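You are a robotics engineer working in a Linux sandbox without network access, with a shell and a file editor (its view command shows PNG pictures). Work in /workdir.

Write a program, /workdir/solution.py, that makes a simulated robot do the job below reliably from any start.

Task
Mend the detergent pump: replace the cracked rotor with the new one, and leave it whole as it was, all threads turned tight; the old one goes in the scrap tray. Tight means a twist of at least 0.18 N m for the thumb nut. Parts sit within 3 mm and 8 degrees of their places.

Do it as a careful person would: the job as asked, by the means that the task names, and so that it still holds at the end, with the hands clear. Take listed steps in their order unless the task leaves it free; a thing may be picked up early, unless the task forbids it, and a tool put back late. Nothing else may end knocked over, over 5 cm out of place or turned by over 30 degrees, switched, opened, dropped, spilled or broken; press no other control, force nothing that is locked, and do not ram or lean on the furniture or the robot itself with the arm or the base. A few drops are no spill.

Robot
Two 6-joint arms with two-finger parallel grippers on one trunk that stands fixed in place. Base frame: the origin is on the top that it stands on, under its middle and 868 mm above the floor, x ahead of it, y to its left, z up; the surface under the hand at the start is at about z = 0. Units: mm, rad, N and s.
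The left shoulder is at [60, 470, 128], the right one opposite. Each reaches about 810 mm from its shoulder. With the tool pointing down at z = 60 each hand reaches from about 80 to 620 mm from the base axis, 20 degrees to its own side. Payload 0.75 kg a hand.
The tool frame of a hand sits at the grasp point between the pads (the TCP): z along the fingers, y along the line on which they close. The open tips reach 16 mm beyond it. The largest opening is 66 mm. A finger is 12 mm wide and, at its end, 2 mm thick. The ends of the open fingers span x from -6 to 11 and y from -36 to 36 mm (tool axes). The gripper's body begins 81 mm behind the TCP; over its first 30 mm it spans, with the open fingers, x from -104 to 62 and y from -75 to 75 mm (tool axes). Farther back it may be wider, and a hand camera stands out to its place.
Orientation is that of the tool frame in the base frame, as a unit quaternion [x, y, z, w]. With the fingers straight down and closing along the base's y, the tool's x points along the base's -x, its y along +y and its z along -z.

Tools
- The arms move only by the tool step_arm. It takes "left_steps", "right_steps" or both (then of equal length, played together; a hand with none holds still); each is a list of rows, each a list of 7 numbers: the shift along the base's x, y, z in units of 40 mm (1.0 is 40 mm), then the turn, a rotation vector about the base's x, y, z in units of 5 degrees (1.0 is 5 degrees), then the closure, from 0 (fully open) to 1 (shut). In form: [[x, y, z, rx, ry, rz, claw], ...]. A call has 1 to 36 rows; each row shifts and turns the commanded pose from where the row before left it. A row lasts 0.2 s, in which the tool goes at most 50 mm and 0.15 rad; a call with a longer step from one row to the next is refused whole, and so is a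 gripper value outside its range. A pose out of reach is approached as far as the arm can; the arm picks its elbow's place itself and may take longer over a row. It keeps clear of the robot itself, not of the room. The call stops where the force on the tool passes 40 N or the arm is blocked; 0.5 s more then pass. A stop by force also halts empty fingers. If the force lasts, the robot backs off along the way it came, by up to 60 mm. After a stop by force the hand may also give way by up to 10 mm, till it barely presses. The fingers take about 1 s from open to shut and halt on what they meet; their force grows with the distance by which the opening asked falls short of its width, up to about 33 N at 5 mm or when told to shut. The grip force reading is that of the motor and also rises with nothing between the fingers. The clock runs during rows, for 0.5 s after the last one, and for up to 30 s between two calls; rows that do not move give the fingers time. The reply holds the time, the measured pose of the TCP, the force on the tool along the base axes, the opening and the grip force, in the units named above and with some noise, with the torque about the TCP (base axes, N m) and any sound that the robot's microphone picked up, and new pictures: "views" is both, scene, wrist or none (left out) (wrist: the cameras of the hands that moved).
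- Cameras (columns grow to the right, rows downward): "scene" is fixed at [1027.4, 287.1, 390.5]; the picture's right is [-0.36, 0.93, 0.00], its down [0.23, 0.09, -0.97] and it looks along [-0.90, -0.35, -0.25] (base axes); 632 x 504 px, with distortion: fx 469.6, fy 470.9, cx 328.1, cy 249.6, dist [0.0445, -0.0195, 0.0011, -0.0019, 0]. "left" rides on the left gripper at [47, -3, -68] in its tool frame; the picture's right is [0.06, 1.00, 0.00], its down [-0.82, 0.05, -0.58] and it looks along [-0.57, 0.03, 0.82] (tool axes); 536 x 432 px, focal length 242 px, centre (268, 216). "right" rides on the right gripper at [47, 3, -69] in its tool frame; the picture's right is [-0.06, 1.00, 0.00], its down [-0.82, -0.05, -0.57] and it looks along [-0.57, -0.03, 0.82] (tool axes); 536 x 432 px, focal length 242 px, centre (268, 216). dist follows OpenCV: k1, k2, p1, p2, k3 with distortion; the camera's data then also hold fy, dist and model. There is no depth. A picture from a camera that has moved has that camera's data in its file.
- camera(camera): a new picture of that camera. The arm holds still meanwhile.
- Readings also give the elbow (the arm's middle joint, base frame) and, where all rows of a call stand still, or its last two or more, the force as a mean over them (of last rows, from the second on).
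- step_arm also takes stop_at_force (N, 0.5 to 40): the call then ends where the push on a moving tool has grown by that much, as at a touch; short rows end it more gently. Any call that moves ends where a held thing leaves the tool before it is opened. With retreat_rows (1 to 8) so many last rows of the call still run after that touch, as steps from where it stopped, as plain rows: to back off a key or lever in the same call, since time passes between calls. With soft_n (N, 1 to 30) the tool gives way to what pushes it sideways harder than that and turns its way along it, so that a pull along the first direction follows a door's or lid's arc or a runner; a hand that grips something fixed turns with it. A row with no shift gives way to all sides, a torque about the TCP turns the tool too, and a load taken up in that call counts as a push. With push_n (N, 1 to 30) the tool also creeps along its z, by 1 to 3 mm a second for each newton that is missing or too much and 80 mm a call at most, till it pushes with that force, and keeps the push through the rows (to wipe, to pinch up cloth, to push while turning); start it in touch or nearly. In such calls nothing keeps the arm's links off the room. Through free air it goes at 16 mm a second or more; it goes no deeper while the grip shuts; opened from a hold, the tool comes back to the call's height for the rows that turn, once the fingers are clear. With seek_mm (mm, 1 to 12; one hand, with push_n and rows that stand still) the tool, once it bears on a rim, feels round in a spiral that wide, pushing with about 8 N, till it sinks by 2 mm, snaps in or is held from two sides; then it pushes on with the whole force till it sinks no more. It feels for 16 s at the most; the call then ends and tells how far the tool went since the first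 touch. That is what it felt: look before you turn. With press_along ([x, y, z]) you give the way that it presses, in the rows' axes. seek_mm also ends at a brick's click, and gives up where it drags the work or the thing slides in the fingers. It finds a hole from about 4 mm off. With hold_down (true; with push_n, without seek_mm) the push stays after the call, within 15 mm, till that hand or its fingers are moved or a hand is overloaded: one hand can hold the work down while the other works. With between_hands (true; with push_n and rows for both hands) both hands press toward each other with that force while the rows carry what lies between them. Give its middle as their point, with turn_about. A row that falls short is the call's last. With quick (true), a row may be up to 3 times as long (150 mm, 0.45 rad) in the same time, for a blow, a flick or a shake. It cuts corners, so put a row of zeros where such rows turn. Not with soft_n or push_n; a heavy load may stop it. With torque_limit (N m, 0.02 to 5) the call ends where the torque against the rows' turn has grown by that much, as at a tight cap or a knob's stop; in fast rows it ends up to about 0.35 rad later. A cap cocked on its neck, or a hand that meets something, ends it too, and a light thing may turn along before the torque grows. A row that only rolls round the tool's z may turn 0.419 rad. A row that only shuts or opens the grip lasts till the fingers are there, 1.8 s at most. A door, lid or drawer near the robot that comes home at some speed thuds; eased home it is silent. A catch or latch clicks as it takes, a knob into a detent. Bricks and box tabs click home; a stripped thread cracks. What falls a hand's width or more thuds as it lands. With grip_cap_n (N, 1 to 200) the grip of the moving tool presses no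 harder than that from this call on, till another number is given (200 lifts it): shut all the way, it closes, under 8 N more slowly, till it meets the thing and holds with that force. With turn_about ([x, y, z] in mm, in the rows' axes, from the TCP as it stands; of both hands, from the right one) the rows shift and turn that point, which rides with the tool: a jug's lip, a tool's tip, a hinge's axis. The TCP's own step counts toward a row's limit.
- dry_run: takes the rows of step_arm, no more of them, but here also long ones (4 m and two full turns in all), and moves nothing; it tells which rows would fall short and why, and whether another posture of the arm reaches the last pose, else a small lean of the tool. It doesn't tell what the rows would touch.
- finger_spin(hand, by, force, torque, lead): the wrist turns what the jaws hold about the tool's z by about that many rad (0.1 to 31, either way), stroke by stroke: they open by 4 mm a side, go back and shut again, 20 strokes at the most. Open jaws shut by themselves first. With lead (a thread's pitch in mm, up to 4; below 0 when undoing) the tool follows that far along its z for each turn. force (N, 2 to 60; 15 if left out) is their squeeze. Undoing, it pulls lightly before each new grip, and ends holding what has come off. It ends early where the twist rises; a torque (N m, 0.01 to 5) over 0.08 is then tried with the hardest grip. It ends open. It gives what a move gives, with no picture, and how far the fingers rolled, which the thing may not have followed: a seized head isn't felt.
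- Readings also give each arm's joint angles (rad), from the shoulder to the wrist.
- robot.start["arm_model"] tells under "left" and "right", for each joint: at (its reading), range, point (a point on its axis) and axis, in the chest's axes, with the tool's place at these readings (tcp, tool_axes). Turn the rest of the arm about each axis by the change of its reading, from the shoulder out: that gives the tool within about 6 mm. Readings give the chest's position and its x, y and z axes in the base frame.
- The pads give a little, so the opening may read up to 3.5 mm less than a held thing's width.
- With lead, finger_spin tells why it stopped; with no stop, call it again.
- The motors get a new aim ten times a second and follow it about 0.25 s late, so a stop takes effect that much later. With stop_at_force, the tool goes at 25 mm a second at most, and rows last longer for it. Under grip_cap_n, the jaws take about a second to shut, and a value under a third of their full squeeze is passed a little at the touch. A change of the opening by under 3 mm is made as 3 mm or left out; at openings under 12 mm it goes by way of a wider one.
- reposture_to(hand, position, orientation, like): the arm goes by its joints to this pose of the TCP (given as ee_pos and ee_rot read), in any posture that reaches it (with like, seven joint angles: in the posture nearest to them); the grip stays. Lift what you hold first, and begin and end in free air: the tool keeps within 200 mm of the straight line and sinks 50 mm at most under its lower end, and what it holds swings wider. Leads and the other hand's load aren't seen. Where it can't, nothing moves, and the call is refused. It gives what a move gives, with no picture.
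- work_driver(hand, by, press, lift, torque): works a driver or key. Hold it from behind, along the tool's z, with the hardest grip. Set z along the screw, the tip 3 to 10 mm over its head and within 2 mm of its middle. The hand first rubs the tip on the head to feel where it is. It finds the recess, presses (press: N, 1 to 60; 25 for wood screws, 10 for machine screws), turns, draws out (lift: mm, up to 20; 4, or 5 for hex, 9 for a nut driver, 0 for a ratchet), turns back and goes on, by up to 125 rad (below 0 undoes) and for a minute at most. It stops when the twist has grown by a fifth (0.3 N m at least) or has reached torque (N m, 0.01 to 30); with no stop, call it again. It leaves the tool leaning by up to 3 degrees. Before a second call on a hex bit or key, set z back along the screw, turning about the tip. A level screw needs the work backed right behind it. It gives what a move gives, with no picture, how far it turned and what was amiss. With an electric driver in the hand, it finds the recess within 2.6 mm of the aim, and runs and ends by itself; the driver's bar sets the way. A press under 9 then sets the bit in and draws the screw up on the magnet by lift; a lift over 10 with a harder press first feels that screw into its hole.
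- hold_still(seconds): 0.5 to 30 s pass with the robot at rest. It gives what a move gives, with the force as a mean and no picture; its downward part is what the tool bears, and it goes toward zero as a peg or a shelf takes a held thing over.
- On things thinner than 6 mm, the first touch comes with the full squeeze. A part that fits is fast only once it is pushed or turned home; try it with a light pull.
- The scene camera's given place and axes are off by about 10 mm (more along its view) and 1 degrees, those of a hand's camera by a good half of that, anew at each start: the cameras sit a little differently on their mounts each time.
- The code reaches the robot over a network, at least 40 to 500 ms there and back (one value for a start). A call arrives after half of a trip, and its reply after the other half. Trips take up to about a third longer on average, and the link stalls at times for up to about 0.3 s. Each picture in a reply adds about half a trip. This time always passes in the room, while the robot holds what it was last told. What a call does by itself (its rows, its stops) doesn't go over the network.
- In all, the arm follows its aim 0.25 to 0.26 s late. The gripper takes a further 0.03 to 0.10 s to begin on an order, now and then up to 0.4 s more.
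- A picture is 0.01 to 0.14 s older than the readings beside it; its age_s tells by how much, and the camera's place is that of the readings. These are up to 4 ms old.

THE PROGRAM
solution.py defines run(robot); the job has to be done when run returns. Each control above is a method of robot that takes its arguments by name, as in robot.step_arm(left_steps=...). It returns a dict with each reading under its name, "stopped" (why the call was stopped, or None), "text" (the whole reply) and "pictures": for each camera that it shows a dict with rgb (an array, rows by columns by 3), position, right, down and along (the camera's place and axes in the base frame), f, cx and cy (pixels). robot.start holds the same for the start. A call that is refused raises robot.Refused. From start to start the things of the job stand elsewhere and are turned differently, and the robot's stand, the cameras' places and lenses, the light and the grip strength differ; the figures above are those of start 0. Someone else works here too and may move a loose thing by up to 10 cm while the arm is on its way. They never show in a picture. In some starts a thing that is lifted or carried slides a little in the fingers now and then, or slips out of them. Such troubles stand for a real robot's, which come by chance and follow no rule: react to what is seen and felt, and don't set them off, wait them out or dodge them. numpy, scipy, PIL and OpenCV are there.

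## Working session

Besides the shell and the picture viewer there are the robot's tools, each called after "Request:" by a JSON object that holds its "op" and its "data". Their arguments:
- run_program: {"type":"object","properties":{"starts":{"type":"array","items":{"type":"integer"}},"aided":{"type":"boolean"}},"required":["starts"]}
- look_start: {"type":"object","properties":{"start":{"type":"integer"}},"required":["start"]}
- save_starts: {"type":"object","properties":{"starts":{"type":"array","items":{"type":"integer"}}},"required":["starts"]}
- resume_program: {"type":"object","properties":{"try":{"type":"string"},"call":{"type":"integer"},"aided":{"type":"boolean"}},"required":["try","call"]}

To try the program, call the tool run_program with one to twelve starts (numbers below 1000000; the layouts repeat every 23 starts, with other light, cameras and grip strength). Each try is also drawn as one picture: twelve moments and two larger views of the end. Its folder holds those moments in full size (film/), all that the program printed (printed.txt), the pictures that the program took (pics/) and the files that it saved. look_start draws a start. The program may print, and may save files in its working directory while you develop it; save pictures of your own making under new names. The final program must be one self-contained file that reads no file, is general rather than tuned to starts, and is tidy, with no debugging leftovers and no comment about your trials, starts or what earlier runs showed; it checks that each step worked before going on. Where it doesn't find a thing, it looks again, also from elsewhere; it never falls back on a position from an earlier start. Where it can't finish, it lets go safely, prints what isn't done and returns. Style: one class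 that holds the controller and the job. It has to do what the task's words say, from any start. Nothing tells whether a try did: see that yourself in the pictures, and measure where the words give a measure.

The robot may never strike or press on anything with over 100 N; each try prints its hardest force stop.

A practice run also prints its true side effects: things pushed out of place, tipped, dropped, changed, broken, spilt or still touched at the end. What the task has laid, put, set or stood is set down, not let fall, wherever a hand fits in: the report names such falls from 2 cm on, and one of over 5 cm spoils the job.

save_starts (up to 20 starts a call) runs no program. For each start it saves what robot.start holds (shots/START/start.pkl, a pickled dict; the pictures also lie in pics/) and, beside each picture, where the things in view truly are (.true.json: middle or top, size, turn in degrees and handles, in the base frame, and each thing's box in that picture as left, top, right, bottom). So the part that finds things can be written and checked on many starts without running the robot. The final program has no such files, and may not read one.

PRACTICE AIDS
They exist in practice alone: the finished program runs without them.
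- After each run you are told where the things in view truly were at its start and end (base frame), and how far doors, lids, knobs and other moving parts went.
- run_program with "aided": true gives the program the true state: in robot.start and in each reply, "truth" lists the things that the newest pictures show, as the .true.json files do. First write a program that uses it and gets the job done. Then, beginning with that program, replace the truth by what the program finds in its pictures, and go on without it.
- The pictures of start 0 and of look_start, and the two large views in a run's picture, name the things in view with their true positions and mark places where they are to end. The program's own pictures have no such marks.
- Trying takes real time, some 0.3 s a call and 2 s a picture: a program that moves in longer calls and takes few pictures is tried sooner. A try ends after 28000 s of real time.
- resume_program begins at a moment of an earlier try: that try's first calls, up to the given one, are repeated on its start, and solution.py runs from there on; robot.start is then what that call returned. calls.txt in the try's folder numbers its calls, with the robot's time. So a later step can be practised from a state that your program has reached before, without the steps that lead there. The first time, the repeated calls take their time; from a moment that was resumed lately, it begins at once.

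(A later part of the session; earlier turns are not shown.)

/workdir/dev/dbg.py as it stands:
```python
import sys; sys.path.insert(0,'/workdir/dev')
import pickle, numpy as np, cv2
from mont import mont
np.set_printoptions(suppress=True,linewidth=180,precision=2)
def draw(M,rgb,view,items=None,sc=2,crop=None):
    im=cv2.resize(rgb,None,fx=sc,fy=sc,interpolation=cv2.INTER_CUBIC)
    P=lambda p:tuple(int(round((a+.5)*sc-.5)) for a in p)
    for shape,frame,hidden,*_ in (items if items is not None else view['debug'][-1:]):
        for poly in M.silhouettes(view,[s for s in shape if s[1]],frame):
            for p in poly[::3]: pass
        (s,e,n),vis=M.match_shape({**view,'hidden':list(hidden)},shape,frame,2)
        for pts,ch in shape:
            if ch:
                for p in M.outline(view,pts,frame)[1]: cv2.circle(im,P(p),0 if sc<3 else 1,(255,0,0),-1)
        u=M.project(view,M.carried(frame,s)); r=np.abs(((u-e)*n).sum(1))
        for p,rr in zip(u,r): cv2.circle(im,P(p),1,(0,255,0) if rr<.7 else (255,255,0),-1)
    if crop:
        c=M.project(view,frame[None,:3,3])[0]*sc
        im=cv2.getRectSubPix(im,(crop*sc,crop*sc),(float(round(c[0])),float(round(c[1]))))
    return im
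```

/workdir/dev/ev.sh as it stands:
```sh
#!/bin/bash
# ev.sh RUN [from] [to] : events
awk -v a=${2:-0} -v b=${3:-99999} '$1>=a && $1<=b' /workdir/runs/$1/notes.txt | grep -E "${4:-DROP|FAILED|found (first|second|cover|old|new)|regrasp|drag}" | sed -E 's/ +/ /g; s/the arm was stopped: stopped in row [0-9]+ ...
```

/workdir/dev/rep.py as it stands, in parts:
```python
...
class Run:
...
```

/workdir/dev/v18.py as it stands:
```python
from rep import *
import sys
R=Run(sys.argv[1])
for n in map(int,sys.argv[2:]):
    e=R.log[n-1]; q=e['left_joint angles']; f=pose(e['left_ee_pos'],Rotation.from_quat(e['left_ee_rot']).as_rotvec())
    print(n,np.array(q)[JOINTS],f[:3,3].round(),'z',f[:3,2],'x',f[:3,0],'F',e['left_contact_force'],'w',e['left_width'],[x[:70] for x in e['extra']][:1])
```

Request:
{"op": "run_program", "data": {"starts": [60,61,62,63,64,65,66,67,68], "aided": true}}

```text
start 60: the program ran to its end; ended at 1361 s after 866 calls; force stops 0; side effects: none; picture: runs/040_start60/film.png
truly, at the start (base frame, mm): new rotor middle [255.0, 76.0, 14.0], turned -23.0 degrees; pump cover middle [270.0, 220.0, 69.0], turned -90.0 degrees; thumb nut middle [270.0, 262.0, 82.0], turned -90.0 degrees; thumb nut middle [270.0, 178.0, 82.0], turned -90.0 degrees; cracked rotor middle [270.0, 220.0, 64.0], turned -90.0 degrees; scrap tray top [260.0, 390.0, 4.0], turned -90.0 degrees; large wooden board middle [554.0, -413.0, 6.0], turned -90.0 degrees; fork middle [540.0, -271.0, 25.0], turned 68.0 degrees; scrap tray middle [260.0, 390.0, 13.0], turned -90.0 degrees; fork middle [591.0, -252.0, 22.0], turned 144.0 degrees; green wash button middle [509.0, 329.0, 68.0], slid to -0.0 (shut 0.0, open 4.0); belt switch middle [509.0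, 385.0, 73.0], turned to 0.0 degrees (shut 0.0, open 50.0); red stop button middle [509.0, 287.0, 68.0], slid to -0.0 (shut 0.0, open 4.0); main switch middle [509.0, 446.0, 73.0], turned to 0.0 degrees (shut 0.0, open 90.0)
truly, at the end (base frame, mm): new rotor middle [270.0, 220.0, 64.0], turned -90.0 degrees; pump cover middle [270.0, 220.0, 69.0], turned -91.0 degrees; thumb nut middle [270.0, 262.0, 82.0], turned -173.0 degrees; thumb nut middle [270.0, 178.0, 82.0], turned -144.0 degrees; cracked rotor middle [264.0, 393.0, 18.0], turned -61.0 degrees; scrap tray top [260.0, 390.0, 4.0], turned -90.0 degrees; large wooden board middle [554.0, -413.0, 6.0], turned -90.0 degrees; scrap tray middle [260.0, 390.0, 13.0], turned -90.0 degrees; red stop button middle [509.0, 287.0, 68.0], slid to -0.0 (shut 0.0, open 4.0); green wash button middle [509.0, 329.0, 68.0], slid to -0.0 (shut 0.0, open 4.0); fork middle [540.0, -271.0, 25.0], turned 68.0 degrees; belt switch middle [509.0, 385.0, 73.0], turned to 0.0 degrees (shut 0.0, open 50.0); fork middle [591.0, -252.0, 22.0], turned 144.0 degrees; main switch middle [509.0, 446.0, 73.0], turned to 0.0 degrees (shut 0.0, open 90.0)
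truly, parts that move: green wash button slides from 0 (shut) to 4 (open) mm: -0 at the start, -0 to -0 on the way, -0 at the end; belt switch turns from 0 (shut) to 50 (open) degrees: 0 at the start, 0 to 0 on the way, 0 at the end; red stop button slides from 0 (shut) to 4 (open) mm: -0 at the start, -0 to -0 on the way, -0 at the end; main switch turns from 0 (shut) to 90 (open) degrees: 0 at the start, 0 to 0 on the way, 0 at the end
The first nut is tight at 0.35 N m.
620 fit_nut: stopped in row 5 : the held thing left t
643 fit_nut: the second nut has been moved
The second nut is tight at 0.35 N m.
The pump is mended, and the cracked rotor lies in the tray.

start 61: the program ran to its end; ended at 843 s after 596 calls; force stops 0; side effects: none; picture: runs/040_start61/film.png
truly, at the start (base frame, mm): new rotor middle [278.0, 73.0, 14.0], turned -179.0 degrees; pump cover middle [270.0, 220.0, 69.0], turned -90.0 degrees; thumb nut middle [270.0, 262.0, 82.0], turned -90.0 degrees; thumb nut middle [270.0, 178.0, 82.0], turned -90.0 degrees; cracked rotor middle [270.0, 220.0, 64.0], turned -90.0 degrees; scrap tray top [260.0, 390.0, 4.0], turned -90.0 degrees; large wooden board middle [554.0, -413.0, 6.0], turned -90.0 degrees; fork middle [540.0, -271.0, 25.0], turned 68.0 degrees; fork middle [591.0, -252.0, 22.0], turned 144.0 degrees; scrap tray middle [260.0, 390.0, 13.0], turned -90.0 degrees; belt switch middle [509.0, 385.0, 73.0], turned to 0.0 degrees (shut 0.0, open 50.0); main switch middle [509.0, 446.0, 73.0], turned to 0.0 degrees (shut 0.0, open 90.0); green wash button middle [509.0, 329.0, 68.0], slid to -0.0 (shut 0.0, open 4.0); red stop button middle [509.0, 287.0, 68.0], slid to -0.0 (shut 0.0, open 4.0)
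truly, at the end (base frame, mm): new rotor middle [270.0, 220.0, 64.0], turned 90.0 degrees; pump cover middle [270.0, 220.0, 69.0], turned -90.0 degrees; thumb nut middle [270.0, 262.0, 82.0], turned 171.0 degrees; thumb nut middle [270.0, 178.0, 82.0], turned -119.0 degrees; cracked rotor middle [260.0, 394.0, 18.0], turned -61.0 degrees; scrap tray top [260.0, 390.0, 4.0], turned -90.0 degrees; large wooden board middle [554.0, -413.0, 6.0], turned -90.0 degrees; scrap tray middle [260.0, 390.0, 13.0], turned -90.0 degrees; red stop button middle [509.0, 287.0, 68.0], slid to -0.0 (shut 0.0, open 4.0); green wash button middle [509.0, 329.0, 68.0], slid to -0.0 (shut 0.0, open 4.0); fork middle [540.0, -271.0, 25.0], turned 68.0 degrees; belt switch middle [509.0, 385.0, 73.0], turned to 0.0 degrees (shut 0.0, open 50.0); fork middle [591.0, -252.0, 22.0], turned 144.0 degrees
truly, parts that move: belt switch turns from 0 (shut) to 50 (open) degrees: 0 at the start, 0 to 0 on the way, 0 at the end; main switch turns from 0 (shut) to 90 (open) degrees: 0 at the start, 0 to 0 on the way, 0 at the end; green wash button slides from 0 (shut) to 4 (open) mm: -0 at the start, -0 to -0 on the way, -0 at the end; red stop button slides from 0 (shut) to 4 (open) mm: -0 at the start, -0 to -0 on the way, -0 at the end
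The first nut is tight at 0.36 N m.
The second nut is tight at 0.33 N m.
The pump is mended, and the cracked rotor lies in the tray.

start 62: the program ran to its end; ended at 1002 s after 628 calls; force stops 0; side effects: none; picture: runs/040_start62/film.png
truly, at the start (base frame, mm): new rotor middle [222.0, 39.0, 14.0], turned -168.0 degrees; pump cover middle [270.0, 220.0, 69.0], turned -90.0 degrees; thumb nut middle [270.0, 262.0, 82.0], turned -90.0 degrees; thumb nut middle [270.0, 178.0, 82.0], turned -90.0 degrees; cracked rotor middle [270.0, 220.0, 64.0], turned -90.0 degrees; scrap tray top [296.0, 361.0, 4.0], turned 49.0 degrees; large wooden board middle [554.0, -413.0, 6.0], turned -90.0 degrees; scrap tray middle [296.0, 361.0, 13.0], turned 49.0 degrees; fork middle [540.0, -271.0, 25.0], turned 68.0 degrees; main switch middle [509.0, 446.0, 73.0], turned to 0.0 degrees (shut 0.0, open 90.0); belt switch middle [509.0, 385.0, 73.0], turned to 0.0 degrees (shut 0.0, open 50.0); green wash button middle [509.0, 329.0, 68.0], slid to -0.0 (shut 0.0, open 4.0); fork middle [591.0, -252.0, 22.0], turned 144.0 degrees; red stop button middle [509.0, 287.0, 68.0], slid to -0.0 (shut 0.0, open 4.0)
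truly, at the end (base frame, mm): new rotor middle [270.0, 220.0, 64.0], turned -90.0 degrees; pump cover middle [269.0, 221.0, 69.0], turned -90.0 degrees; thumb nut middle [270.0, 262.0, 82.0], turned 102.0 degrees; thumb nut middle [270.0, 178.0, 82.0], turned -130.0 degrees; cracked rotor middle [296.0, 362.0, 18.0], turned -71.0 degrees; scrap tray top [296.0, 361.0, 4.0], turned 49.0 degrees; scrap tray middle [296.0, 361.0, 13.0], turned 49.0 degrees; large wooden board middle [554.0, -413.0, 6.0], turned -90.0 degrees; red stop button middle [509.0, 287.0, 68.0], slid to -0.0 (shut 0.0, open 4.0); green wash button middle [509.0, 329.0, 68.0], slid to -0.0 (shut 0.0, open 4.0); fork middle [540.0, -271.0, 25.0], turned 68.0 degrees; belt switch middle [509.0, 385.0, 73.0], turned to 0.0 degrees (shut 0.0, open 50.0); fork middle [591.0, -252.0, 22.0], turned 144.0 degrees; main switch middle [509.0, 446.0, 73.0], turned to 0.0 degrees (shut 0.0, open 90.0)
truly, parts that move: main switch turns from 0 (shut) to 90 (open) degrees: 0 at the start, 0 to 0 on the way, 0 at the end; belt switch turns from 0 (shut) to 50 (open) degrees: 0 at the start, 0 to 0 on the way, 0 at the end; green wash button slides from 0 (shut) to 4 (open) mm: -0 at the start, -0 to -0 on the way, -0 at the end; red stop button slides from 0 (shut) to 4 (open) mm: -0 at the start, -0 to -0 on the way, -0 at the end
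The first nut is tight at 0.39 N m.
The second nut is tight at 0.41 N m.
The pump is mended, and the cracked rotor lies in the tray.

start 63: the program ran to its end; ended at 393 s after 249 calls; force stops 0; side effects: none; picture: runs/040_start63/film.png
truly, at the start (base frame, mm): new rotor middle [341.0, 105.0, 14.0], turned 167.0 degrees; pump cover middle [220.0, 220.0, 69.0], turned -90.0 degrees; thumb nut middle [220.0, 262.0, 82.0], turned -90.0 degrees; thumb nut middle [220.0, 178.0, 82.0], turned -90.0 degrees; cracked rotor middle [220.0, 220.0, 64.0], turned -90.0 degrees; large wooden board middle [504.0, -413.0, 6.0], turned -90.0 degrees; main switch middle [459.0, 446.0, 73.0], turned to 0.0 degrees (shut 0.0, open 90.0); belt switch middle [459.0, 385.0, 73.0], turned to 0.0 degrees (shut 0.0, open 50.0); green wash button middle [459.0, 329.0, 68.0], slid to -0.0 (shut 0.0, open 4.0); red stop button middle [459.0, 287.0, 68.0], slid to -0.0 (shut 0.0, open 4.0); fork middle [490.0, -271.0, 25.0], turned 68.0 degrees; fork middle [541.0, -252.0, 22.0], turned 144.0 degrees; scrap tray middle [134.0, 275.0, 13.0], turned 87.0 degrees
truly, at the end (base frame, mm): new rotor middle [341.0, 105.0, 14.0], turned 167.0 degrees; pump cover middle [226.0, 99.0, 9.0], turned -90.0 degrees; thumb nut middle [309.0, 296.0, 8.0], turned 165.0 degrees; thumb nut middle [325.0, 222.0, 8.0], turned 22.0 degrees; cracked rotor middle [220.0, 220.0, 64.0], turned -90.0 degrees; belt switch middle [459.0, 385.0, 73.0], turned to 0.0 degrees (shut 0.0, open 50.0); main switch middle [459.0, 446.0, 73.0], turned to 0.0 degrees (shut 0.0, open 90.0); green wash button middle [459.0, 329.0, 68.0], slid to -0.0 (shut 0.0, open 4.0); large wooden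 board middle [504.0, -413.0, 6.0], turned -90.0 degrees; red stop button middle [459.0, 287.0, 68.0], slid to -0.0 (shut 0.0, open 4.0); fork middle [490.0, -271.0, 25.0], turned 68.0 degrees; scrap tray middle [134.0, 275.0, 13.0], turned 87.0 degrees; fork middle [541.0, -252.0, 22.0], turned 144.0 degrees
truly, parts that move: main switch turns from 0 (shut) to 90 (open) degrees: 0 at the start, 0 to 0 on the way, 0 at the end; belt switch turns from 0 (shut) to 50 (open) degrees: 0 at the start, 0 to 0 on the way, 0 at the end; green wash button slides from 0 (shut) to 4 (open) mm: -0 at the start, -0 to -0 on the way, -0 at the end; red stop button slides from 0 (shut) to 4 (open) mm: -0 at the start, -0 to -0 on the way, -0 at the end
229 remove_cover: there is no room for the cover
231 remove_cover: there is no room for the cover
233 remove_cover: there is no room for the cover
235 remove_cover: there is no room for the cover
237 remove_cover: there is no room for the cover
239 remove_cover: there is no room for the cover
241 remove_cover: there is no room for the cover
243 remove_cover: there is no room for the cover
245 remove_cover: there is no room for the cover
247 remove_cover: there is no room for the cover
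249 remove_cover: there is no room for the cover
Not done: step 5: there is no room for the cover

start 64: the program ran to its end; ended at 1127 s after 646 calls; force stops 0; side effects: none; picture: runs/040_start64/film.png
truly, at the start (base frame, mm): new rotor middle [292.0, 0.0, 14.0], turned -81.0 degrees; pump cover middle [270.0, 220.0, 69.0], turned -90.0 degrees; thumb nut middle [270.0, 262.0, 82.0], turned -90.0 degrees; thumb nut middle [270.0, 178.0, 82.0], turned -90.0 degrees; cracked rotor middle [270.0, 220.0, 64.0], turned -90.0 degrees; scrap tray top [260.0, 390.0, 4.0], turned -90.0 degrees; belt switch middle [509.0, 385.0, 73.0], turned to 0.0 degrees (shut 0.0, open 50.0); scrap tray middle [260.0, 390.0, 13.0], turned -90.0 degrees; main switch middle [509.0, 446.0, 73.0], turned to 0.0 degrees (shut 0.0, open 90.0); green wash button middle [509.0, 329.0, 68.0], slid to -0.0 (shut 0.0, open 4.0); large wooden board middle [554.0, -413.0, 6.0], turned -90.0 degrees; red stop button middle [509.0, 287.0, 68.0], slid to -0.0 (shut 0.0, open 4.0); fork middle [540.0, -271.0, 25.0], turned 68.0 degrees; fork middle [591.0, -252.0, 22.0], turned 144.0 degrees
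truly, at the end (base frame, mm): new rotor middle [270.0, 220.0, 64.0], turned -90.0 degrees; pump cover middle [271.0, 220.0, 69.0], turned -90.0 degrees; thumb nut middle [270.0, 262.0, 82.0], turned 149.0 degrees; thumb nut middle [270.0, 178.0, 82.0], turned 98.0 degrees; cracked rotor middle [258.0, 390.0, 18.0], turned 121.0 degrees; scrap tray top [260.0, 390.0, 4.0], turned -90.0 degrees; large wooden board middle [554.0, -413.0, 6.0], turned -90.0 degrees; scrap tray middle [260.0, 390.0, 13.0], turned -90.0 degrees; red stop button middle [509.0, 287.0, 68.0], slid to -0.0 (shut 0.0, open 4.0); green wash button middle [509.0, 329.0, 68.0], slid to -0.0 (shut 0.0, open 4.0); fork middle [540.0, -271.0, 25.0], turned 68.0 degrees; belt switch middle [509.0, 385.0, 73.0], turned to 0.0 degrees (shut 0.0, open 50.0); fork middle [591.0, -252.0, 22.0], turned 144.0 degrees; main switch middle [509.0, 446.0, 73.0], turned to 0.0 degrees (shut 0.0, open 90.0)
truly, parts that move: belt switch turns from 0 (shut) to 50 (open) degrees: 0 at the start, 0 to 0 on the way, 0 at the end; main switch turns from 0 (shut) to 90 (open) degrees: 0 at the start, 0 to 0 on the way, 0 at the end; green wash button slides from 0 (shut) to 4 (open) mm: -0 at the start, -0 to -0 on the way, -0 at the end; red stop button slides from 0 (shut) to 4 (open) mm: -0 at the start, -0 to -0 on the way, -0 at the end
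384 fit_cover: stopped in row 1 : the held thing left t
401 fit_cover: the cover has been moved
The first nut is tight at 0.42 N m.
The second nut is tight at 0.36 N m.
The pump is mended, and the cracked rotor lies in the tray.

start 65: the program ran to its end; ended at 1029 s after 764 calls; force stops 1, the hardest at 40 N; side effects: none; picture: runs/040_start65/film.png
truly, at the start (base frame, mm): new rotor middle [226.0, -49.0, 14.0], turned 112.0 degrees; pump cover middle [270.0, 220.0, 69.0], turned -90.0 degrees; thumb nut middle [270.0, 262.0, 82.0], turned -90.0 degrees; thumb nut middle [270.0, 178.0, 82.0], turned -90.0 degrees; cracked rotor middle [270.0, 220.0, 64.0], turned -90.0 degrees; scrap tray top [217.0, 340.0, 4.0], turned 4.0 degrees; large wooden board middle [554.0, -413.0, 6.0], turned -90.0 degrees; main switch middle [509.0, 446.0, 73.0], turned to 0.0 degrees (shut 0.0, open 90.0); belt switch middle [509.0, 385.0, 73.0], turned to 0.0 degrees (shut 0.0, open 50.0); green wash button middle [509.0, 329.0, 68.0], slid to -0.0 (shut 0.0, open 4.0); fork middle [540.0, -271.0, 25.0], turned 68.0 degrees; red stop button middle [509.0, 287.0, 68.0], slid to -0.0 (shut 0.0, open 4.0); scrap tray middle [217.0, 340.0, 13.0], turned 4.0 degrees; fork middle [591.0, -252.0, 22.0], turned 144.0 degrees
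truly, at the end (base frame, mm): new rotor middle [270.0, 220.0, 64.0], turned 90.0 degrees; pump cover middle [270.0, 221.0, 69.0], turned -90.0 degrees; thumb nut middle [270.0, 262.0, 82.0], turned -21.0 degrees; thumb nut middle [270.0, 178.0, 82.0], turned -106.0 degrees; cracked rotor middle [219.0, 342.0, 18.0], turned -86.0 degrees; scrap tray top [218.0, 340.0, 4.0], turned 4.0 degrees; scrap tray middle [218.0, 340.0, 13.0], turned 4.0 degrees; large wooden board middle [554.0, -413.0, 6.0], turned -90.0 degrees; red stop button middle [509.0, 287.0, 68.0], slid to -0.0 (shut 0.0, open 4.0); green wash button middle [509.0, 329.0, 68.0], slid to -0.0 (shut 0.0, open 4.0); fork middle [540.0, -271.0, 25.0], turned 68.0 degrees; belt switch middle [509.0, 385.0, 73.0], turned to 0.0 degrees (shut 0.0, open 50.0); fork middle [591.0, -252.0, 22.0], turned 144.0 degrees; top bench drawer unit drawer middle [168.0, 200.0, -124.0], slid to 0.0 (shut 0.0, open 475.0)
truly, parts that move: main switch turns from 0 (shut) to 90 (open) degrees: 0 at the start, 0 to 0 on the way, 0 at the end; belt switch turns from 0 (shut) to 50 (open) degrees: 0 at the start, 0 to 0 on the way, 0 at the end; green wash button slides from 0 (shut) to 4 (open) mm: -0 at the start, -0 to -0 on the way, -0 at the end; red stop button slides from 0 (shut) to 4 (open) mm: -0 at the start, -0 to -0 on the way, -0 at the end; top bench drawer unit drawer slides from 0 (shut) to 475 (open) mm: 0 at the start, 0 to 0 on the way, 0 at the end
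The first nut is tight at 0.39 N m.
623 fit_nut: stopped in row 3 : the force on the tool
The second nut is tight at 0.35 N m.
The pump is mended, and the cracked rotor lies in the tray.

start 66: the program ran to its end; ended at 1188 s after 744 calls; force stops 0; side effects: none; picture: runs/040_start66/film.png
truly, at the start (base frame, mm): new rotor middle [241.0, 37.0, 14.0], turned 78.0 degrees; pump cover middle [270.0, 220.0, 69.0], turned -90.0 degrees; thumb nut middle [270.0, 262.0, 82.0], turned -90.0 degrees; thumb nut middle [270.0, 178.0, 82.0], turned -90.0 degrees; cracked rotor middle [270.0, 220.0, 64.0], turned -90.0 degrees; scrap tray top [260.0, 390.0, 4.0], turned -90.0 degrees; belt switch middle [509.0, 385.0, 73.0], turned to 0.0 degrees (shut 0.0, open 50.0); main switch middle [509.0, 446.0, 73.0], turned to 0.0 degrees (shut 0.0, open 90.0); green wash button middle [509.0, 329.0, 68.0], slid to -0.0 (shut 0.0, open 4.0); scrap tray middle [260.0, 390.0, 13.0], turned -90.0 degrees; red stop button middle [509.0, 287.0, 68.0], slid to -0.0 (shut 0.0, open 4.0); large wooden board middle [554.0, -413.0, 6.0], turned -90.0 degrees; fork middle [591.0, -252.0, 22.0], turned 144.0 degrees
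truly, at the end (base frame, mm): new rotor middle [270.0, 220.0, 64.0], turned 90.0 degrees; pump cover middle [270.0, 220.0, 69.0], turned -90.0 degrees; thumb nut middle [270.0, 262.0, 82.0], turned 35.0 degrees; thumb nut middle [270.0, 178.0, 82.0], turned 89.0 degrees; cracked rotor middle [257.0, 391.0, 18.0], turned -59.0 degrees; scrap tray top [260.0, 390.0, 4.0], turned -90.0 degrees; large wooden board middle [554.0, -413.0, 6.0], turned -90.0 degrees; scrap tray middle [260.0, 390.0, 13.0], turned -90.0 degrees; red stop button middle [509.0, 287.0, 68.0], slid to -0.0 (shut 0.0, open 4.0); green wash button middle [509.0, 329.0, 68.0], slid to -0.0 (shut 0.0, open 4.0); fork middle [540.0, -271.0, 25.0], turned 68.0 degrees; belt switch middle [509.0, 385.0, 73.0], turned to 0.0 degrees (shut 0.0, open 50.0); fork middle [591.0, -252.0, 22.0], turned 144.0 degrees
truly, parts that move: belt switch turns from 0 (shut) to 50 (open) degrees: 0 at the start, 0 to 0 on the way, 0 at the end; main switch turns from 0 (shut) to 90 (open) degrees: 0 at the start, 0 to 0 on the way, 0 at the end; green wash button slides from 0 (shut) to 4 (open) mm: -0 at the start, -0 to -0 on the way, -0 at the end; red stop button slides from 0 (shut) to 4 (open) mm: -0 at the start, -0 to -0 on the way, -0 at the end
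The first nut is tight at 0.39 N m.
532 fit_nut: the second nut has been moved
The second nut is tight at 0.35 N m.
The pump is mended, and the cracked rotor lies in the tray.

start 67: the program ran to its end; ended at 1159 s after 788 calls; force stops 0; side effects: none; picture: runs/040_start67/film.png
truly, at the start (base frame, mm): new rotor middle [382.0, 30.0, 14.0], turned 37.0 degrees; pump cover middle [270.0, 220.0, 69.0], turned -90.0 degrees; thumb nut middle [270.0, 262.0, 82.0], turned -90.0 degrees; thumb nut middle [270.0, 178.0, 82.0], turned -90.0 degrees; cracked rotor middle [270.0, 220.0, 64.0], turned -90.0 degrees; scrap tray top [280.0, 352.0, 4.0], turned -15.0 degrees; large wooden board middle [554.0, -413.0, 6.0], turned -90.0 degrees; fork middle [540.0, -271.0, 25.0], turned 68.0 degrees; scrap tray middle [280.0, 352.0, 13.0], turned -15.0 degrees; green wash button middle [509.0, 329.0, 68.0], slid to -0.0 (shut 0.0, open 4.0); red stop button middle [509.0, 287.0, 68.0], slid to -0.0 (shut 0.0, open 4.0); belt switch middle [509.0, 385.0, 73.0], turned to 0.0 degrees (shut 0.0, open 50.0); fork middle [591.0, -252.0, 22.0], turned 144.0 degrees; main switch middle [509.0, 446.0, 73.0], turned to 0.0 degrees (shut 0.0, open 90.0)
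truly, at the end (base frame, mm): new rotor middle [270.0, 220.0, 64.0], turned -90.0 degrees; pump cover middle [270.0, 220.0, 69.0], turned -91.0 degrees; thumb nut middle [270.0, 262.0, 82.0], turned -176.0 degrees; thumb nut middle [270.0, 178.0, 82.0], turned 18.0 degrees; cracked rotor middle [279.0, 350.0, 18.0], turned -76.0 degrees; scrap tray top [280.0, 352.0, 4.0], turned -15.0 degrees; scrap tray middle [280.0, 352.0, 13.0], turned -15.0 degrees; large wooden board middle [554.0, -413.0, 6.0], turned -90.0 degrees; red stop button middle [509.0, 287.0, 68.0], slid to -0.0 (shut 0.0, open 4.0); green wash button middle [509.0, 329.0, 68.0], slid to -0.0 (shut 0.0, open 4.0); fork middle [540.0, -271.0, 25.0], turned 68.0 degrees; belt switch middle [509.0, 385.0, 73.0], turned to 0.0 degrees (shut 0.0, open 50.0); fork middle [591.0, -252.0, 22.0], turned 144.0 degrees
truly, parts that move: green wash button slides from 0 (shut) to 4 (open) mm: -0 at the start, -0 to -0 on the way, -0 at the end; red stop button slides from 0 (shut) to 4 (open) mm: -0 at the start, -0 to -0 on the way, -0 at the end; belt switch turns from 0 (shut) to 50 (open) degrees: 0 at the start, 0 to 0 on the way, 0 at the end; main switch turns from 0 (shut) to 90 (open) degrees: 0 at the start, 0 to 0 on the way, 0 at the end
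472 fit_nut: the first nut has been moved
The first nut is tight at 0.36 N m.
The second nut is tight at 0.38 N m.
The pump is mended, and the cracked rotor lies in the tray.

start 68: the program ran to its end; ended at 1142 s after 790 calls; force stops 0; side effects: scrap tray was pushed out of place; picture: runs/040_start68/film.png
truly, at the start (base frame, mm): new rotor middle [141.0, 272.0, 14.0], turned 150.0 degrees; pump cover middle [220.0, 220.0, 69.0], turned -90.0 degrees; thumb nut middle [220.0, 262.0, 82.0], turned -90.0 degrees; thumb nut middle [220.0, 178.0, 82.0], turned -90.0 degrees; cracked rotor middle [220.0, 220.0, 64.0], turned -90.0 degrees; scrap tray top [125.0, 73.0, 4.0], turned -5.0 degrees; large wooden board middle [504.0, -413.0, 6.0], turned -90.0 degrees; fork middle [490.0, -271.0, 25.0], turned 68.0 degrees; fork middle [541.0, -252.0, 22.0], turned 144.0 degrees; green wash button middle [459.0, 329.0, 68.0], slid to -0.0 (shut 0.0, open 4.0); red stop button middle [459.0, 287.0, 68.0], slid to -0.0 (shut 0.0, open 4.0); belt switch middle [459.0, 385.0, 73.0], turned to 0.0 degrees (shut 0.0, open 50.0); main switch middle [459.0, 446.0, 73.0], turned to 0.0 degrees (shut 0.0, open 90.0)
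truly, at the end (base frame, mm): new rotor middle [220.0, 220.0, 64.0], turned 91.0 degrees; pump cover middle [220.0, 220.0, 69.0], turned -91.0 degrees; thumb nut middle [220.0, 262.0, 82.0], turned -109.0 degrees; thumb nut middle [220.0, 178.0, 82.0], turned -51.0 degrees; cracked rotor middle [135.0, 22.0, 18.0], turned -120.0 degrees; scrap tray top [134.0, 21.0, 4.0], turned 1.0 degrees; large wooden board middle [504.0, -413.0, 6.0], turned -90.0 degrees; red stop button middle [459.0, 287.0, 68.0], slid to -0.0 (shut 0.0, open 4.0); fork middle [490.0, -271.0, 25.0], turned 68.0 degrees; green wash button middle [459.0, 329.0, 68.0], slid to -0.0 (shut 0.0, open 4.0); scrap tray middle [134.0, 21.0, 13.0], turned 1.0 degrees; fork middle [541.0, -252.0, 22.0], turned 144.0 degrees; belt switch middle [459.0, 385.0, 73.0], turned to 0.0 degrees (shut 0.0, open 50.0)
truly, parts that move: green wash button slides from 0 (shut) to 4 (open) mm: -0 at the start, -0 to -0 on the way, -0 at the end; red stop button slides from 0 (shut) to 4 (open) mm: -0 at the start, -0 to -0 on the way, -0 at the end; belt switch turns from 0 (shut) to 50 (open) degrees: 0 at the start, 0 to 0 on the way, 0 at the end; main switch turns from 0 (shut) to 90 (open) degrees: 0 at the start, 0 to 0 on the way, 0 at the end
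390 fit_nut: stopped in row 6 : the held thing left t
The first nut is tight at 0.36 N m.
The second nut is tight at 0.35 N m.
The pump is mended, and the cracked rotor lies in the tray.
```

```bash
cd /workdir && echo == 63; W=170 dev/ev.sh 040_start63 0 232 "FAILED|found|pick|DROP|regrasp|drag|set down|spot for|bare|candidate" | tail -22; echo == 68;  W=170 dev/ev.sh 040_start68 0 9999 "STEP|FAILED|found|pick|DROP|regrasp|drag|set down|spot for|!!" | head -70; echo == 65; W=200 dev/ev.sh 040_start65 612 626 "." | grep -v "pump [0-9]"
```

```text
== 63
113 bare 0 99.2 1.
113 spot for second nut [105. 60. 0. -0. 0. -0.]
177 set down second nut [104.9 60. 0.0 -0.0 0.0 120. ] tilt 0.0 hand lean -0.
184 DROP second nut [104.4 59.2 20.9 -0.7 -0.4 119.8]
184 FAILED remove_nut dropped
187 bare 0 99.9 0.9
187 spot for second nut [90. 75. 0. -0. 0. -0.]
187 set down second nut [ 90.0 75. 0.0 -0.0 -0.0 -120. ] tilt 0.0 hand lean 0.0
200 bare 0 100. 1.
200 spot for cover [ 0. -150. 0. -0. 0. 90.]
213 set down cover [ -0. -150.0 0.1 -0.3 0. -90. ] tilt 0.3 hand lean 0.
215 DROP cover [ -0.7 -151.5 119.5 0.3 -0.4 -100.0]
215 FAILED remove_cover dropped
226 candidate cover [226.0 93.2 7.4] low -5.2 tilt 10.6 yaw 1.2 197 0.8
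226 candidate cover [226.0 93.2 7.5] low -5.2 tilt 10.7 yaw -178.7 196 0.8
226 candidate cover [233.4 95.0 24.9] low -2.1 tilt 50.3 yaw 1.1 115 0.5
226 candidate cover [224.1 102.5 61.4] low 10.2 tilt 62.7 yaw 92.1 70 0.2
226 found cover [226.0 93.2 12.7] tilt 10.6 yaw 1.2 rel [ 1.5 -123.0 7.8] [([226.0, 99.0, 9.0], -90.0, 4)]
229 bare 0 97.2 0.9
229 FAILED remove_cover there is no room for the cover
231 bare 0 97.2 0.9
231 FAILED remove_cover there is no room for the cover
== 68
0 STEP survey
24 STEP locate tray
33 found tray [131.3 80.3 12.5 ] tilt 0. yaw 174.3 rel [ -89.2 -144.7 0. ] [([125.0, 73.0, 13.0], -5.0, 0)]
33 STEP locate new rotor
42 found new rotor [142.9 276.7 14.4] tilt 0. yaw 60.0 rel [-79.3 51.7 0.4] [([141.0, 272.0, 14.0], 150.0, 0)]
42 STEP remove_nut first nut
44 spot for first nut [105. 0. 0. -0. 0. 0.]
117 set down first nut [105. -0. 0. -0. -0.0 90. ] tilt 0.0 hand lean 0.
129 STEP remove_nut second nut
132 spot for second nut [ 90. -60. 0. -0. 0. 0.]
199 set down second nut [ 90. -60.0 0.0 -0.0 0. 180. ] tilt 0.0 hand lean 0.
202 !! ['heard: thud']
202 DROP second nut [ 92.4 -59.2 121.5 0.4 -0.0 43.1]
202 FAILED remove_nut dropped
215 found second nut [312.0 165.9 8. ] tilt 0. yaw 42.9 rel [ 90.7 -57.7 0. ] [([310.0, 162.0, 8.0], 38.0, 0), ([325.0, 219.0, 8.0], 27.0, 0)]
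215 STEP remove_nut second nut
215 STEP remove_cover
217 spot for cover [105. 105. 0. -0. 0. -0.]
229 set down cover [105. 105. 0.0 -0. 0.0 -0. ] tilt 0.0 hand lean -0.
241 STEP scrap_rotor
259 set down old rotor [ -89.1 -144.6 1.5 0.1 -0.0 -35.1 ] tilt 0.1 hand lean 0.
276 STEP fit_rotor
278 pick new rotor [-79.3 51.9 0.3 -0. -0. 60.7] merit 19.4 room 15.9 hold up [ 0. 0. -1.] hand lean -0.
291 DROP new rotor [-74.5 45.7 135.5 -0.5 -0.5 1.1]
291 FAILED fit_rotor dropped
303 found new rotor [145.2 271.6 14.1] tilt 0. yaw 52.6 rel [-76.9 46.7 0.1] [([143.0, 267.0, 14.0], 143.0, 0)]
303 STEP fit_rotor
305 pick new rotor [-76.8 46.7 -0.0 -0. 0. 53.2 ] merit 18.8 room 13.5 hold up [ 0. 0. -1.] hand lean 0.
338 STEP fit_cover
341 pick cover [105.1 103.0 -0.8 -0. 0. -0.0] merit 24.7 room 20.7 hold up [ 0. 0. -1.] hand lean -0.
372 STEP fit_nut first nut
375 pick first nut [104.5 -1.3 -0. 0. 0. 88.9] merit 24.7 room 18.4 hold up [ 0. 0. -1.] hand lean -0.
390 !! ['heard: thud', 'stopped in row 6 (left hand): the held thing left the tool
390 FAILED fit_nut stopped in row 6 (left hand): the held thing left the tool
403 found first nut [328.2 221.2 8.0] tilt 0. yaw 84.0 rel [106.4 -2.3 0.0] [([310.0, 162.0, 8.0], 38.0, 0), ([327.0, 218.0, 8.0], 88.0, 0)]
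403 STEP fit_nut first nut
405 pick first nut [105.7 -3.0 0.0 0. 0. -96.7] merit 24.7 room 18.8 hold up [ 0. 0. -1.] hand lean -0.
489 !! ['stopped in row 21 (left hand): the torque grew by the amount asked
513 STEP fit_nut second nut
515 pick second nut [ 90.0 -58.7 -0.0 -0. 0. 45.0] merit 22.7 room 9.9 hold up [ 0. 0. -1.] hand lean -0.
528 !! ['heard: thud']
528 DROP second nut [ 92.2 -59.6 125.8 0.0 0.0 -31.0]
528 FAILED fit_nut dropped
541 found second nut [337.5 135.6 8.5] tilt 179.5 yaw -150.9 rel [116.4 -87.8 16.5] [([335.0, 132.0, 8.0], -22.0, 180), ([220.0, 178.0, 82.0], -51.0, 0)]
541 STEP fit_nut second nut
543 spot for second nut [105. 0. 0. -0. 0. 0.]
545 pick second nut [116.7 -87.1 16.6 0.5 -0.3 25.9] merit -11.4 room 36.7 hold up [0.5 0. 0.8] hand lean -0.5
557 regrasp second nut [ 0.5 -0. 0.8] [0.4 0.2 4.6]
557 set down second nut [107.3 -7.1 16.4 50.8 17.0 120. ] tilt 110.6 hand lean 0.6
579 found second nut [321.6 216. 12.6] tilt 89.3 yaw 129.9 rel [102.4 -15.1 12.6] [([320.0, 212.0, 13.0], -162.0, 90), ([220.0, 178.0, 82.0], -51.0, 0)]
581 spot for second nut [-105. -0. 0. -0. 0. 0.]
583 pick second nut [101.3 -15.9 12.5 54.8 16.6 96.6] merit -1.6 room 11.5 hold up [-0. -1. -0.] hand lean 0.
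595 regrasp second nut [-0. -1. 0.] [6.1 8.2 5.6]
595 set down second nut [-104.8 -8. 12.3 57.2 1.0 90. ] tilt 90.0 hand lean -0.
617 found second nut [108.5 221.6 12.3 ] tilt 89.3 yaw -92.2 rel [-112.8 -11.6 12.2] [([107.0, 216.0, 13.0], -180.0, 90), ([220.0, 178.0, 82.0], -51.0, 0)]
619 spot for second nut [105. 0. 0. -0. 0. 0.]
623 pick second nut [-113.1 -11.4 12.2 -57.2 -0.7 90.6] merit 7.1 room 9.4 hold up [ 0.7 0. -0.7 ] hand lean -0.7
642 regrasp second nut [ 0.7 -0.0 -0.7 ] [-4.6 0. 16.5]
642 set down second nut [105.3 -0.9 0.9 -6.8 -2.8 30. ] tilt 7.4 hand lean 0.6
664 found second nut [327.0 220.5 8.9] tilt 0. yaw 35.2 rel [105.3 -3. 0.9] [([326.0, 217.0, 8.0], -87.0, 0), ([220.0, 178.0, 82.0], -51.0, 0)]
666 pick second nut [104.2 -3.8 0.8 0. -0. 34.7] merit 23.5 room 13.4 hold up [ 0. 0. -1.] hand lean 0.
755 !! ['stopped in row 21 (left hand): the torque grew by the amount asked
771 STEP check_tray
784 found tray [139.5 28.1 12.5 ] tilt 0. yaw 1. rel [ -80.7 -196.8 0. ] [([134.0, 21.0, 13.0], 1.0, 0)]
786 STEP withdraw
== 65
612 move [110.0 -9.4 123.2 0.2 -0.3 84.9] miss [ 2.6 -0.7 -1.3] [ 0.2 0.0 -0.1] lag [-11.8 6.9 -6.3 7.0 -26.1 -1. ] F [0.1, 0.2, -2.5]
613 move [ -0.4 42.7 126.7 -0.0 -0.1 117.6] miss [ 0.9 -3.7 4.9] [-0.2 -0.4 0.0] lag [-11.8 0.1 0.7 8.6 -28.6 1.0] F [2.6, -1.3, 0.7]
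614 hold second nut [ 0.8 0.0 18.2] [(49, 0.8, [-0.6, 0.0, 0.7], [-0.0, -0.3, -0.0]), (51, 0.8, [-1.2, 0.0, 1.3], [-0.0, -1.7, -0.0])]
615 move [ -0.1 42.3 105.4 -0.3 -0.3 117.6] miss [-0.1 0.1 2.5] [-0.0 -0.1 0.2] lag [-15. 0.3 11.0 10.1 -34.2 -5.5] F [1.1, -0.4, 0.4]
616 move [ -0.1 42.3 105.4 -0.3 -0.3 117.6] miss [ 0.1 -0.1 0.0] [-0.1 -0.2 0.0] lag [-15.0 3.9 12.8 10.1 -38.2 -8. ] F [0.0, -0.9, 1.5]
617 hold second nut [ 0.2 0.0 18.9] [(50, 0.8, [-0.3, 0.0, 0.3], [-0.0, -0.4, 0.0]), (48, 0.8, [-0.8, 0.0, 0.8], [-0.0, -1.7, 0.0])]
617 lined up [-0.7 1.4 -0.7] [ 0.4 0.3 -0.4]
618 move [ -0.0 42.2 105.7 -0.6 -0.5 117.6] miss [-1.8 -0.7 -0.7] [ 0.2 0.2 -0.4] lag [-15. 5.2 11.6 10.1 -35.7 -9.0] F [0.8, -0.1, -1.3]
619 move [ -0.0 42.2 105.7 -0.6 -0.5 117.6] miss [0.8 0.6 1.4] [-0.2 -0.2 0.3] lag [-18.7 4.2 11.6 10.0 -37.2 -8.0] F [0.4, -1.1, -0.9]
620 move [ -0.0 42.2 105.7 -0.6 -0.5 117.6] miss [-0.3 1.0 0.0] [ 0.2 0.0 -0.4] lag [-16.7 7.1 11.6 10.0 -37.2 -9.4] F [-0.7, 0.6, -0.2]
621 move [ -0.0 42.2 105.7 -0.6 -0.5 117.6] miss [ 0.4 0.0 -0.0] [-0.1 -0.1 0.1] lag [-16.6 7.7 11.6 10.0 -37.2 -5.2] F [-0.7, 0.0, 0.2]
622 hold second nut [-0.0 0.0 19.2] [(51, 0.8, [-0.2, 0.0, 0.2], [-0.0, -0.3, -0.0]), (48, 0.8, [-0.6, 0.0, 0.5], [-0.0, -1.3, 0.0])]
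622 lined up [-0.3 0.8 -0.0] [0.5 0.4 0.0]
623 !! ['stopped in row 3 (left hand): the force on the tool passed its limit at 40 N (the readings are from after the stop)
623 FAILED fit_nut stopped in row 3 (left hand): the force on the tool passed its limit at 40 N (the readings are from after the stop)
624 move [ -0.5 42.6 134.3 -0.8 -0.7 117.7] miss [ 0.9 -1. -0.4] [0.1 0.1 0. ] lag [-15. 8.4 11.6 9.9 -35.1 -6.1 ] F [-0.4, -0.1, -1.1]
625 move [-107.4 5.7 220. -0. -0. 94.8] miss [ 0.8 -2.1 0.4] [ 0.0 -0.1 -0.6] lag [-15. 4.0 15.2 9.3 -36.7 -5.7 ] F [-0.3, 0.1, -1.5]
626 move [-107.4 5.7 220. -0. -0. -66.9] miss [ 0.5 -1.7 0.4] [-0.4 0.8 0.0] lag [-15. -0.6 20.2 10.5 -37.1 -5.7 ] F [-0.2, -1.4, -0.6]
```

```bash
cd /workdir/dev && cat > v27.py <<'E'
from rep import *
import sys
R=Run(sys.argv[1]); key=sys.argv[2]
last=None
for i,e in enumerate(R.log):
    for t in e.get('truth') or []:
        if t['name']==key and 'centre' in t:
            c=(tuple(t['centre']),t['yaw'])
            if last is None or np.linalg.norm(np.subtract(c[0],last[0]))>2 or abs(c[1]-last[1])>2: print(i+1,c); last=c
E
python3 v27.py 040_start68 'scrap tray'
```

```text
1 ((125.0, 73.0, 13.0), -5.0)
641 ((134.0, 21.0, 13.0), 1.0)
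```

```bash
cd /workdir && W=210 dev/ev.sh 040_start68 619 642 "move|!!|pick|remeasure|fingers" | cut -c1-200; python3 dev/v18.py 040_start68 606 608 610 612 614 616 621 623 625 626 627 628 629 630 631 632 633 634 636 638 640| cut -c1-190; python3 - <<'E'
import pickle
d=pickle.load(open('/workdir/runs/040_start68/log.pkl','rb'))
print([i+1 for i,e in enumerate(d['log']) if any(t['name']=='scrap tray' for t in e.get('truth') or []) and i>500])
E
```

```text
620 move [ -87.2 -155.8 150. -0. -0. -79.1] miss [-3.4 2.7 -6.5] [0.7 0.5 0.2] lag [ 1.4 2.1 -4.4 -0.7 -18.2 -4.5] F [-0.5, 2.7, -0.4]
621 remeasure tray [ -89.1 -144.7 -2.6 0.0 -0.0 -5.2] 123 1.
622 move [-110.6 -22.6 150. -0. -0. -78.7] miss [ 1.9 -5.2 6.7] [-0.5 -0.0 0.0] lag [ -0.5 0.3 -15.5 -5.5 -13.7 -7.7] F [0.6, -3.2, 0.3]
623 remeasure second nut [-113.1 -11.4 12.2 -57.2 -0.7 90.6] 26 0.7
623 pick second nut [-113.1 -11.4 12.2 -57.2 -0.7 90.6] merit 7.1 room 9.4 hold up [ 0.7 0. -0.7 ] hand lean -0.7
625 fingers 42 -> 41.6 0.1
626 move [-113.8 35.4 122.7 -40.3 -0.5 -89.2] miss [2.5 1.8 4.5] [-0.2 -0.5 0.2] lag [ 1.2 -3.1 1.8 -5.5 -22.2 -6.5] F [0.3, -0.9, 0.7]
627 move [-113.8 35.4 52.6 -40.3 -0.5 -89.2] miss [ 0.0 7.7 -1.9] [ 1.4 -0.3 0.7] lag [ 13.5 6.9 7.4 0.2 -36.0 -4.8] F [1.5, 0.0, -0.3]
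628 move [-113.8 35.4 52.6 -40.3 -0.5 -89.2] miss [ 1.1 2.4 -0.6] [ 1.0 -0.6 0.1] lag [ 15.1 31.1 2.5 91.0 -37.8 -97.7 ] F [0.4, 1.4, 0.3]
629 move [-113.8 35.4 52.6 -40.3 -0.5 -89.2] miss [ 0.2 1.1 -1.0] [ 0.1 -0.0 0.2] lag [ 10.5 38.1 4.6 144.4 -32.3 -150.3] F [-0.1, -0.3, 0.5]
630 remeasure second nut [-116.8 -15.3 14.2 57.3 0.2 90.4] 48 0.9
631 move [-116.8 14.3 37.3 -40.3 -0.0 -89.8 ] miss [ 0.5 4.2 -3.5] [ 1.4 -0.1 0.0] lag [ 10.7 25. 2.4 15. -29.7 -20. ] F [-0.1, 0.9, -0.8]
632 move [-116.8 14.3 37.3 -40.3 -0.0 -89.8 ] miss [-0.2 0.9 -1.0] [ 0.6 -0.0 -0.0] lag [ 14.3 25.3 1.8 62.5 -22.0 -62.1] F [0.3, 0.3, -1.4]
633 remeasure second nut [-112.8 -17.1 15.6 -57.2 -0.5 90.1] 49 0.7
634 move [-113.0 12.5 38.7 -40.2 -0.3 -89.4] miss [ 0.1 1.6 -1.3] [0.3 0.2 0.4] lag [ 11.4 25. 3.4 15. -15.5 -20. ] F [-1.4, 1.3, -0.2]
635 remeasure second nut [-112.7 -17.1 15.7 57.2 2.3 93.5] 54 0.8
636 move [-113.4 -1.9 24.2 -40.4 -1.7 -87.7 ] miss [-0.5 1.0 -0.7] [ 0.3 -0.4 -0.4] lag [ 11.8 25. 1.3 15. -13.3 -20. ] F [0.2, 1.0, -0.1]
637 move [-113.4 -1.9 24.2 -40.4 -1.7 -87.7 ] miss [ 1.0 1.1 -0.7] [0.3 0.4 0.7] lag [ 10.3 26.2 1.0 19.3 -8.7 -18.9] F [1.1, -0.6, 0.8]
638 move [-113.4 -1.9 24.2 -40.4 -1.7 -87.7 ] miss [-0.8 -0.3 0.2] [ 0.0 -0.0 -0.0] lag [ 12.7 26.8 1.0 23.3 -4.7 -30.1] F [0.2, 0.3, -0.8]
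640 fingers 0 -> 24.4 32.6
641 move [ -83.7 -147.7 44.1 -40.4 -1.7 -88.0] miss [-2.6 0.1 -8.1 ] [ 0.3 -0.2 -0.0] lag [ 8.1 25. 1.0 15. -2.0 -20. ] F [0.8, 2.4, 0.4]
606 [ 1.35 -0.16  2.36  0.01  0.96 -1.73] [113. 223.  60.] z [-0.01  0.   -1.  ] x [ 1.    0.07 -0.01] F [0.7, 0.4, -1.5] w 32.8 []
608 [ 1.35 -0.17  2.36  0.02  0.96 -1.74] [112. 223.  60.] z [-0.02  0.01 -1.  ] x [ 1.    0.06 -0.02] F [-0.4, -0.3, -0.9] w 65.6 []
610 [ 1.33 -0.36  1.84  0.03  1.67  0.05] [113. 230. 258.] z [-0.03  0.   -1.  ] x [-0.28  0.96  0.01] F [-1.0, 0.8, -2.0] w 65.6 []
612 [ 1.35 -0.26  2.12  0.02  1.31  0.04] [114. 213. 148.] z [-0.03  0.02 -1.  ] x [-0.26  0.97  0.03] F [1.2, -0.2, -0.2] w 65.6 []
614 [ 1.   -0.37  2.25 -0.    1.28 -1.42] [183. 279. 137.] z [-0.01  0.02 -1.  ] x [0.75 0.66 0.01] F [0.5, -1.4, 0.5] w 65.6 []
616 [ 1.72 -0.4   2.29  0.04  1.27  1.51] [ 22. 252. 135.] z [-0.03  0.02 -1.  ] x [-0.98  0.19  0.03] F [0.4, 1.4, -0.1] w 65.6 []
621 [1.39 0.21 1.56 0.02 1.4  0.06] [131.  67. 150.] z [-0.03  0.02 -1.  ] x [-0.24  0.97  0.02] F [-0.8, 1.3, -0.8] w 65.6 []
623 [ 1.36 -0.23  2.08  0.02  1.31  0.04] [112. 201. 151.] z [-0.02  0.01 -1.  ] x [-0.25  0.97  0.01] F [0.3, -1.9, 0.0] w 65.6 []
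625 [ 1.37 -0.23  2.08  0.02  1.31  0.04] [112. 201. 151.] z [-0.02  0.01 -1.  ] x [-0.25  0.97  0.02] F [0.6, -1.6, 0.3] w 41.6 []
626 [ 0.99 -0.94  2.79  0.57  0.68 -0.84] [114. 264. 125.] z [ 0.04 -0.69 -0.72] x [-0.06  0.72 -0.69] F [0.3, -0.9, 0.7] w 41.6 []
627 [ 1.01 -0.69  2.99  1.1   0.36 -1.43] [111. 270.  49.] z [ 0.05 -0.67 -0.74] x [-0.07  0.74 -0.67] F [1.5, 0.0, -0.3] w 41.6 []
628 [ 1.02 -0.66  2.98  1.16  0.35 -1.5 ] [112. 265.  50.] z [ 0.04 -0.67 -0.74] x [-0.06  0.74 -0.67] F [0.4, 1.4, 0.3] w 41.6 []
629 [ 1.01 -0.65  2.98  1.24  0.36 -1.57] [111. 264.  50.] z [ 0.04 -0.68 -0.73] x [-0.07  0.73 -0.68] F [-0.1, -0.3, 0.5] w 41.6 []
630 [ 1.01 -0.65  2.99  1.24  0.36 -1.57] [110. 264.  49.] z [ 0.03 -0.68 -0.73] x [-0.08  0.73 -0.68] F [-1.2, -0.2, -0.2] w 41.6 []
631 [ 1.15 -0.43  2.96  1.88  0.27 -2.15] [107. 244.  32.] z [ 0.03 -0.67 -0.74] x [-0.06  0.74 -0.67] F [-0.1, 0.9, -0.8] w 41.6 []
632 [ 1.16 -0.44  2.96  1.92  0.27 -2.18] [106. 241.  35.] z [ 0.02 -0.68 -0.73] x [-0.06  0.73 -0.68] F [0.3, 0.3, -1.4] w 41.6 []
633 [ 1.15 -0.44  2.96  1.96  0.28 -2.21] [107. 239.  37.] z [ 0.03 -0.69 -0.72] x [-0.06  0.72 -0.69] F [0.8, -2.0, -1.0] w 41.6 []
634 [ 1.14 -0.43  2.95  1.91  0.28 -2.17] [110. 240.  36.] z [ 0.03 -0.68 -0.73] x [-0.08  0.73 -0.68] F [-1.4, 1.3, -0.2] w 41.6 []
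636 [ 1.23 -0.28  2.93  2.52  0.31 -2.72] [108. 225.  22.] z [ 0.05 -0.69 -0.73] x [-0.07  0.72 -0.69] F [0.2, 1.0, -0.1] w 41.6 []
638 [ 1.24 -0.27  2.93  2.54  0.32 -2.73] [108. 223.  23.] z [ 0.05 -0.69 -0.72] x [-0.08  0.72 -0.69] F [0.2, 0.3, -0.8] w 41.6 []
640 [ 1.24 -0.27  2.93  2.55  0.32 -2.74] [109. 224.  23.] z [ 0.05 -0.69 -0.72] x [-0.08  0.72 -0.69] F [0.9, -1.8, 0.0] w 24.4 []
[502, 503, 504, 505, 506, 507, 508, 509, 510, 511, 512, 513, 514, 515, 516, 517, 518, 519, 520, 521, 522, 523, 524, 525, 526, 527, 528, 529, 530, 531, 532, 533, 534, 535, 536, 537, 538, 539, 540, 541, 542, 543, 544, 545, 546, 547, 548, 549, 550, 551, 552, 553, 554, 555, 556, 557, 558, 559, 560, 561, 562, 563, 564, 565, 566, 567, 568, 569, 570, 571, 572, 573, 574, 575, 576, 577, 578, 579, 580, 581, 582, 583, 584, 585, 586, 587, 588, 589, 590, 591, 592, 593, 594, 595, 596, 597, 598, 599, 600, 601, 602, 603, 604, 605, 606, 607, 608, 609, 610, 611, 612, 613, 614, 615, 616, 617, 618, 619, 620, 621, 622, 623, 624, 625, 626, 627, 628, 629, 630, 631, 632, 633, 634, 635, 636, 637, 638, 639, 640, 641, 642, 643, 644, 645, 646, 647, 648, 649, 650, 651, 652, 653, 654, 655, 656, 657, 658, 659, 660, 661, 662, 663, 664, 665, 666, 667, 668, 669, 670, 671, 672, 673, 674, 675, 676, 677, 678, 679, 680, 681, 682, 683, 684, 685, 686, 687, 688, 689, 690, 691, 692, 693, 694, 695, 696, 697, 698, 699, 700, 701, 702, 703, 704, 705, 706, 707, 708, 709, 710, 711, 712, 713, 714, 715, 716, 717, 718, 719, 720, 721, 722, 723, 724, 725, 726, 727, 728, 729, 730, 731, 732, 733, 734, 735, 736, 737, 738, 739, 740, 741, 742, 743, 744, 745, 746, 747, 748, 749, 750, 751, 752, 753, 754, 755, 756, 757, 758, 759, 760, 761, 762, 763, 764, 765, 766, 767, 768, 769, 770, 771, 772, 773, 774, 775, 776, 777, 778, 779, 780, 781, 782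, 783, 784, 785, 786, 787, 788]
```

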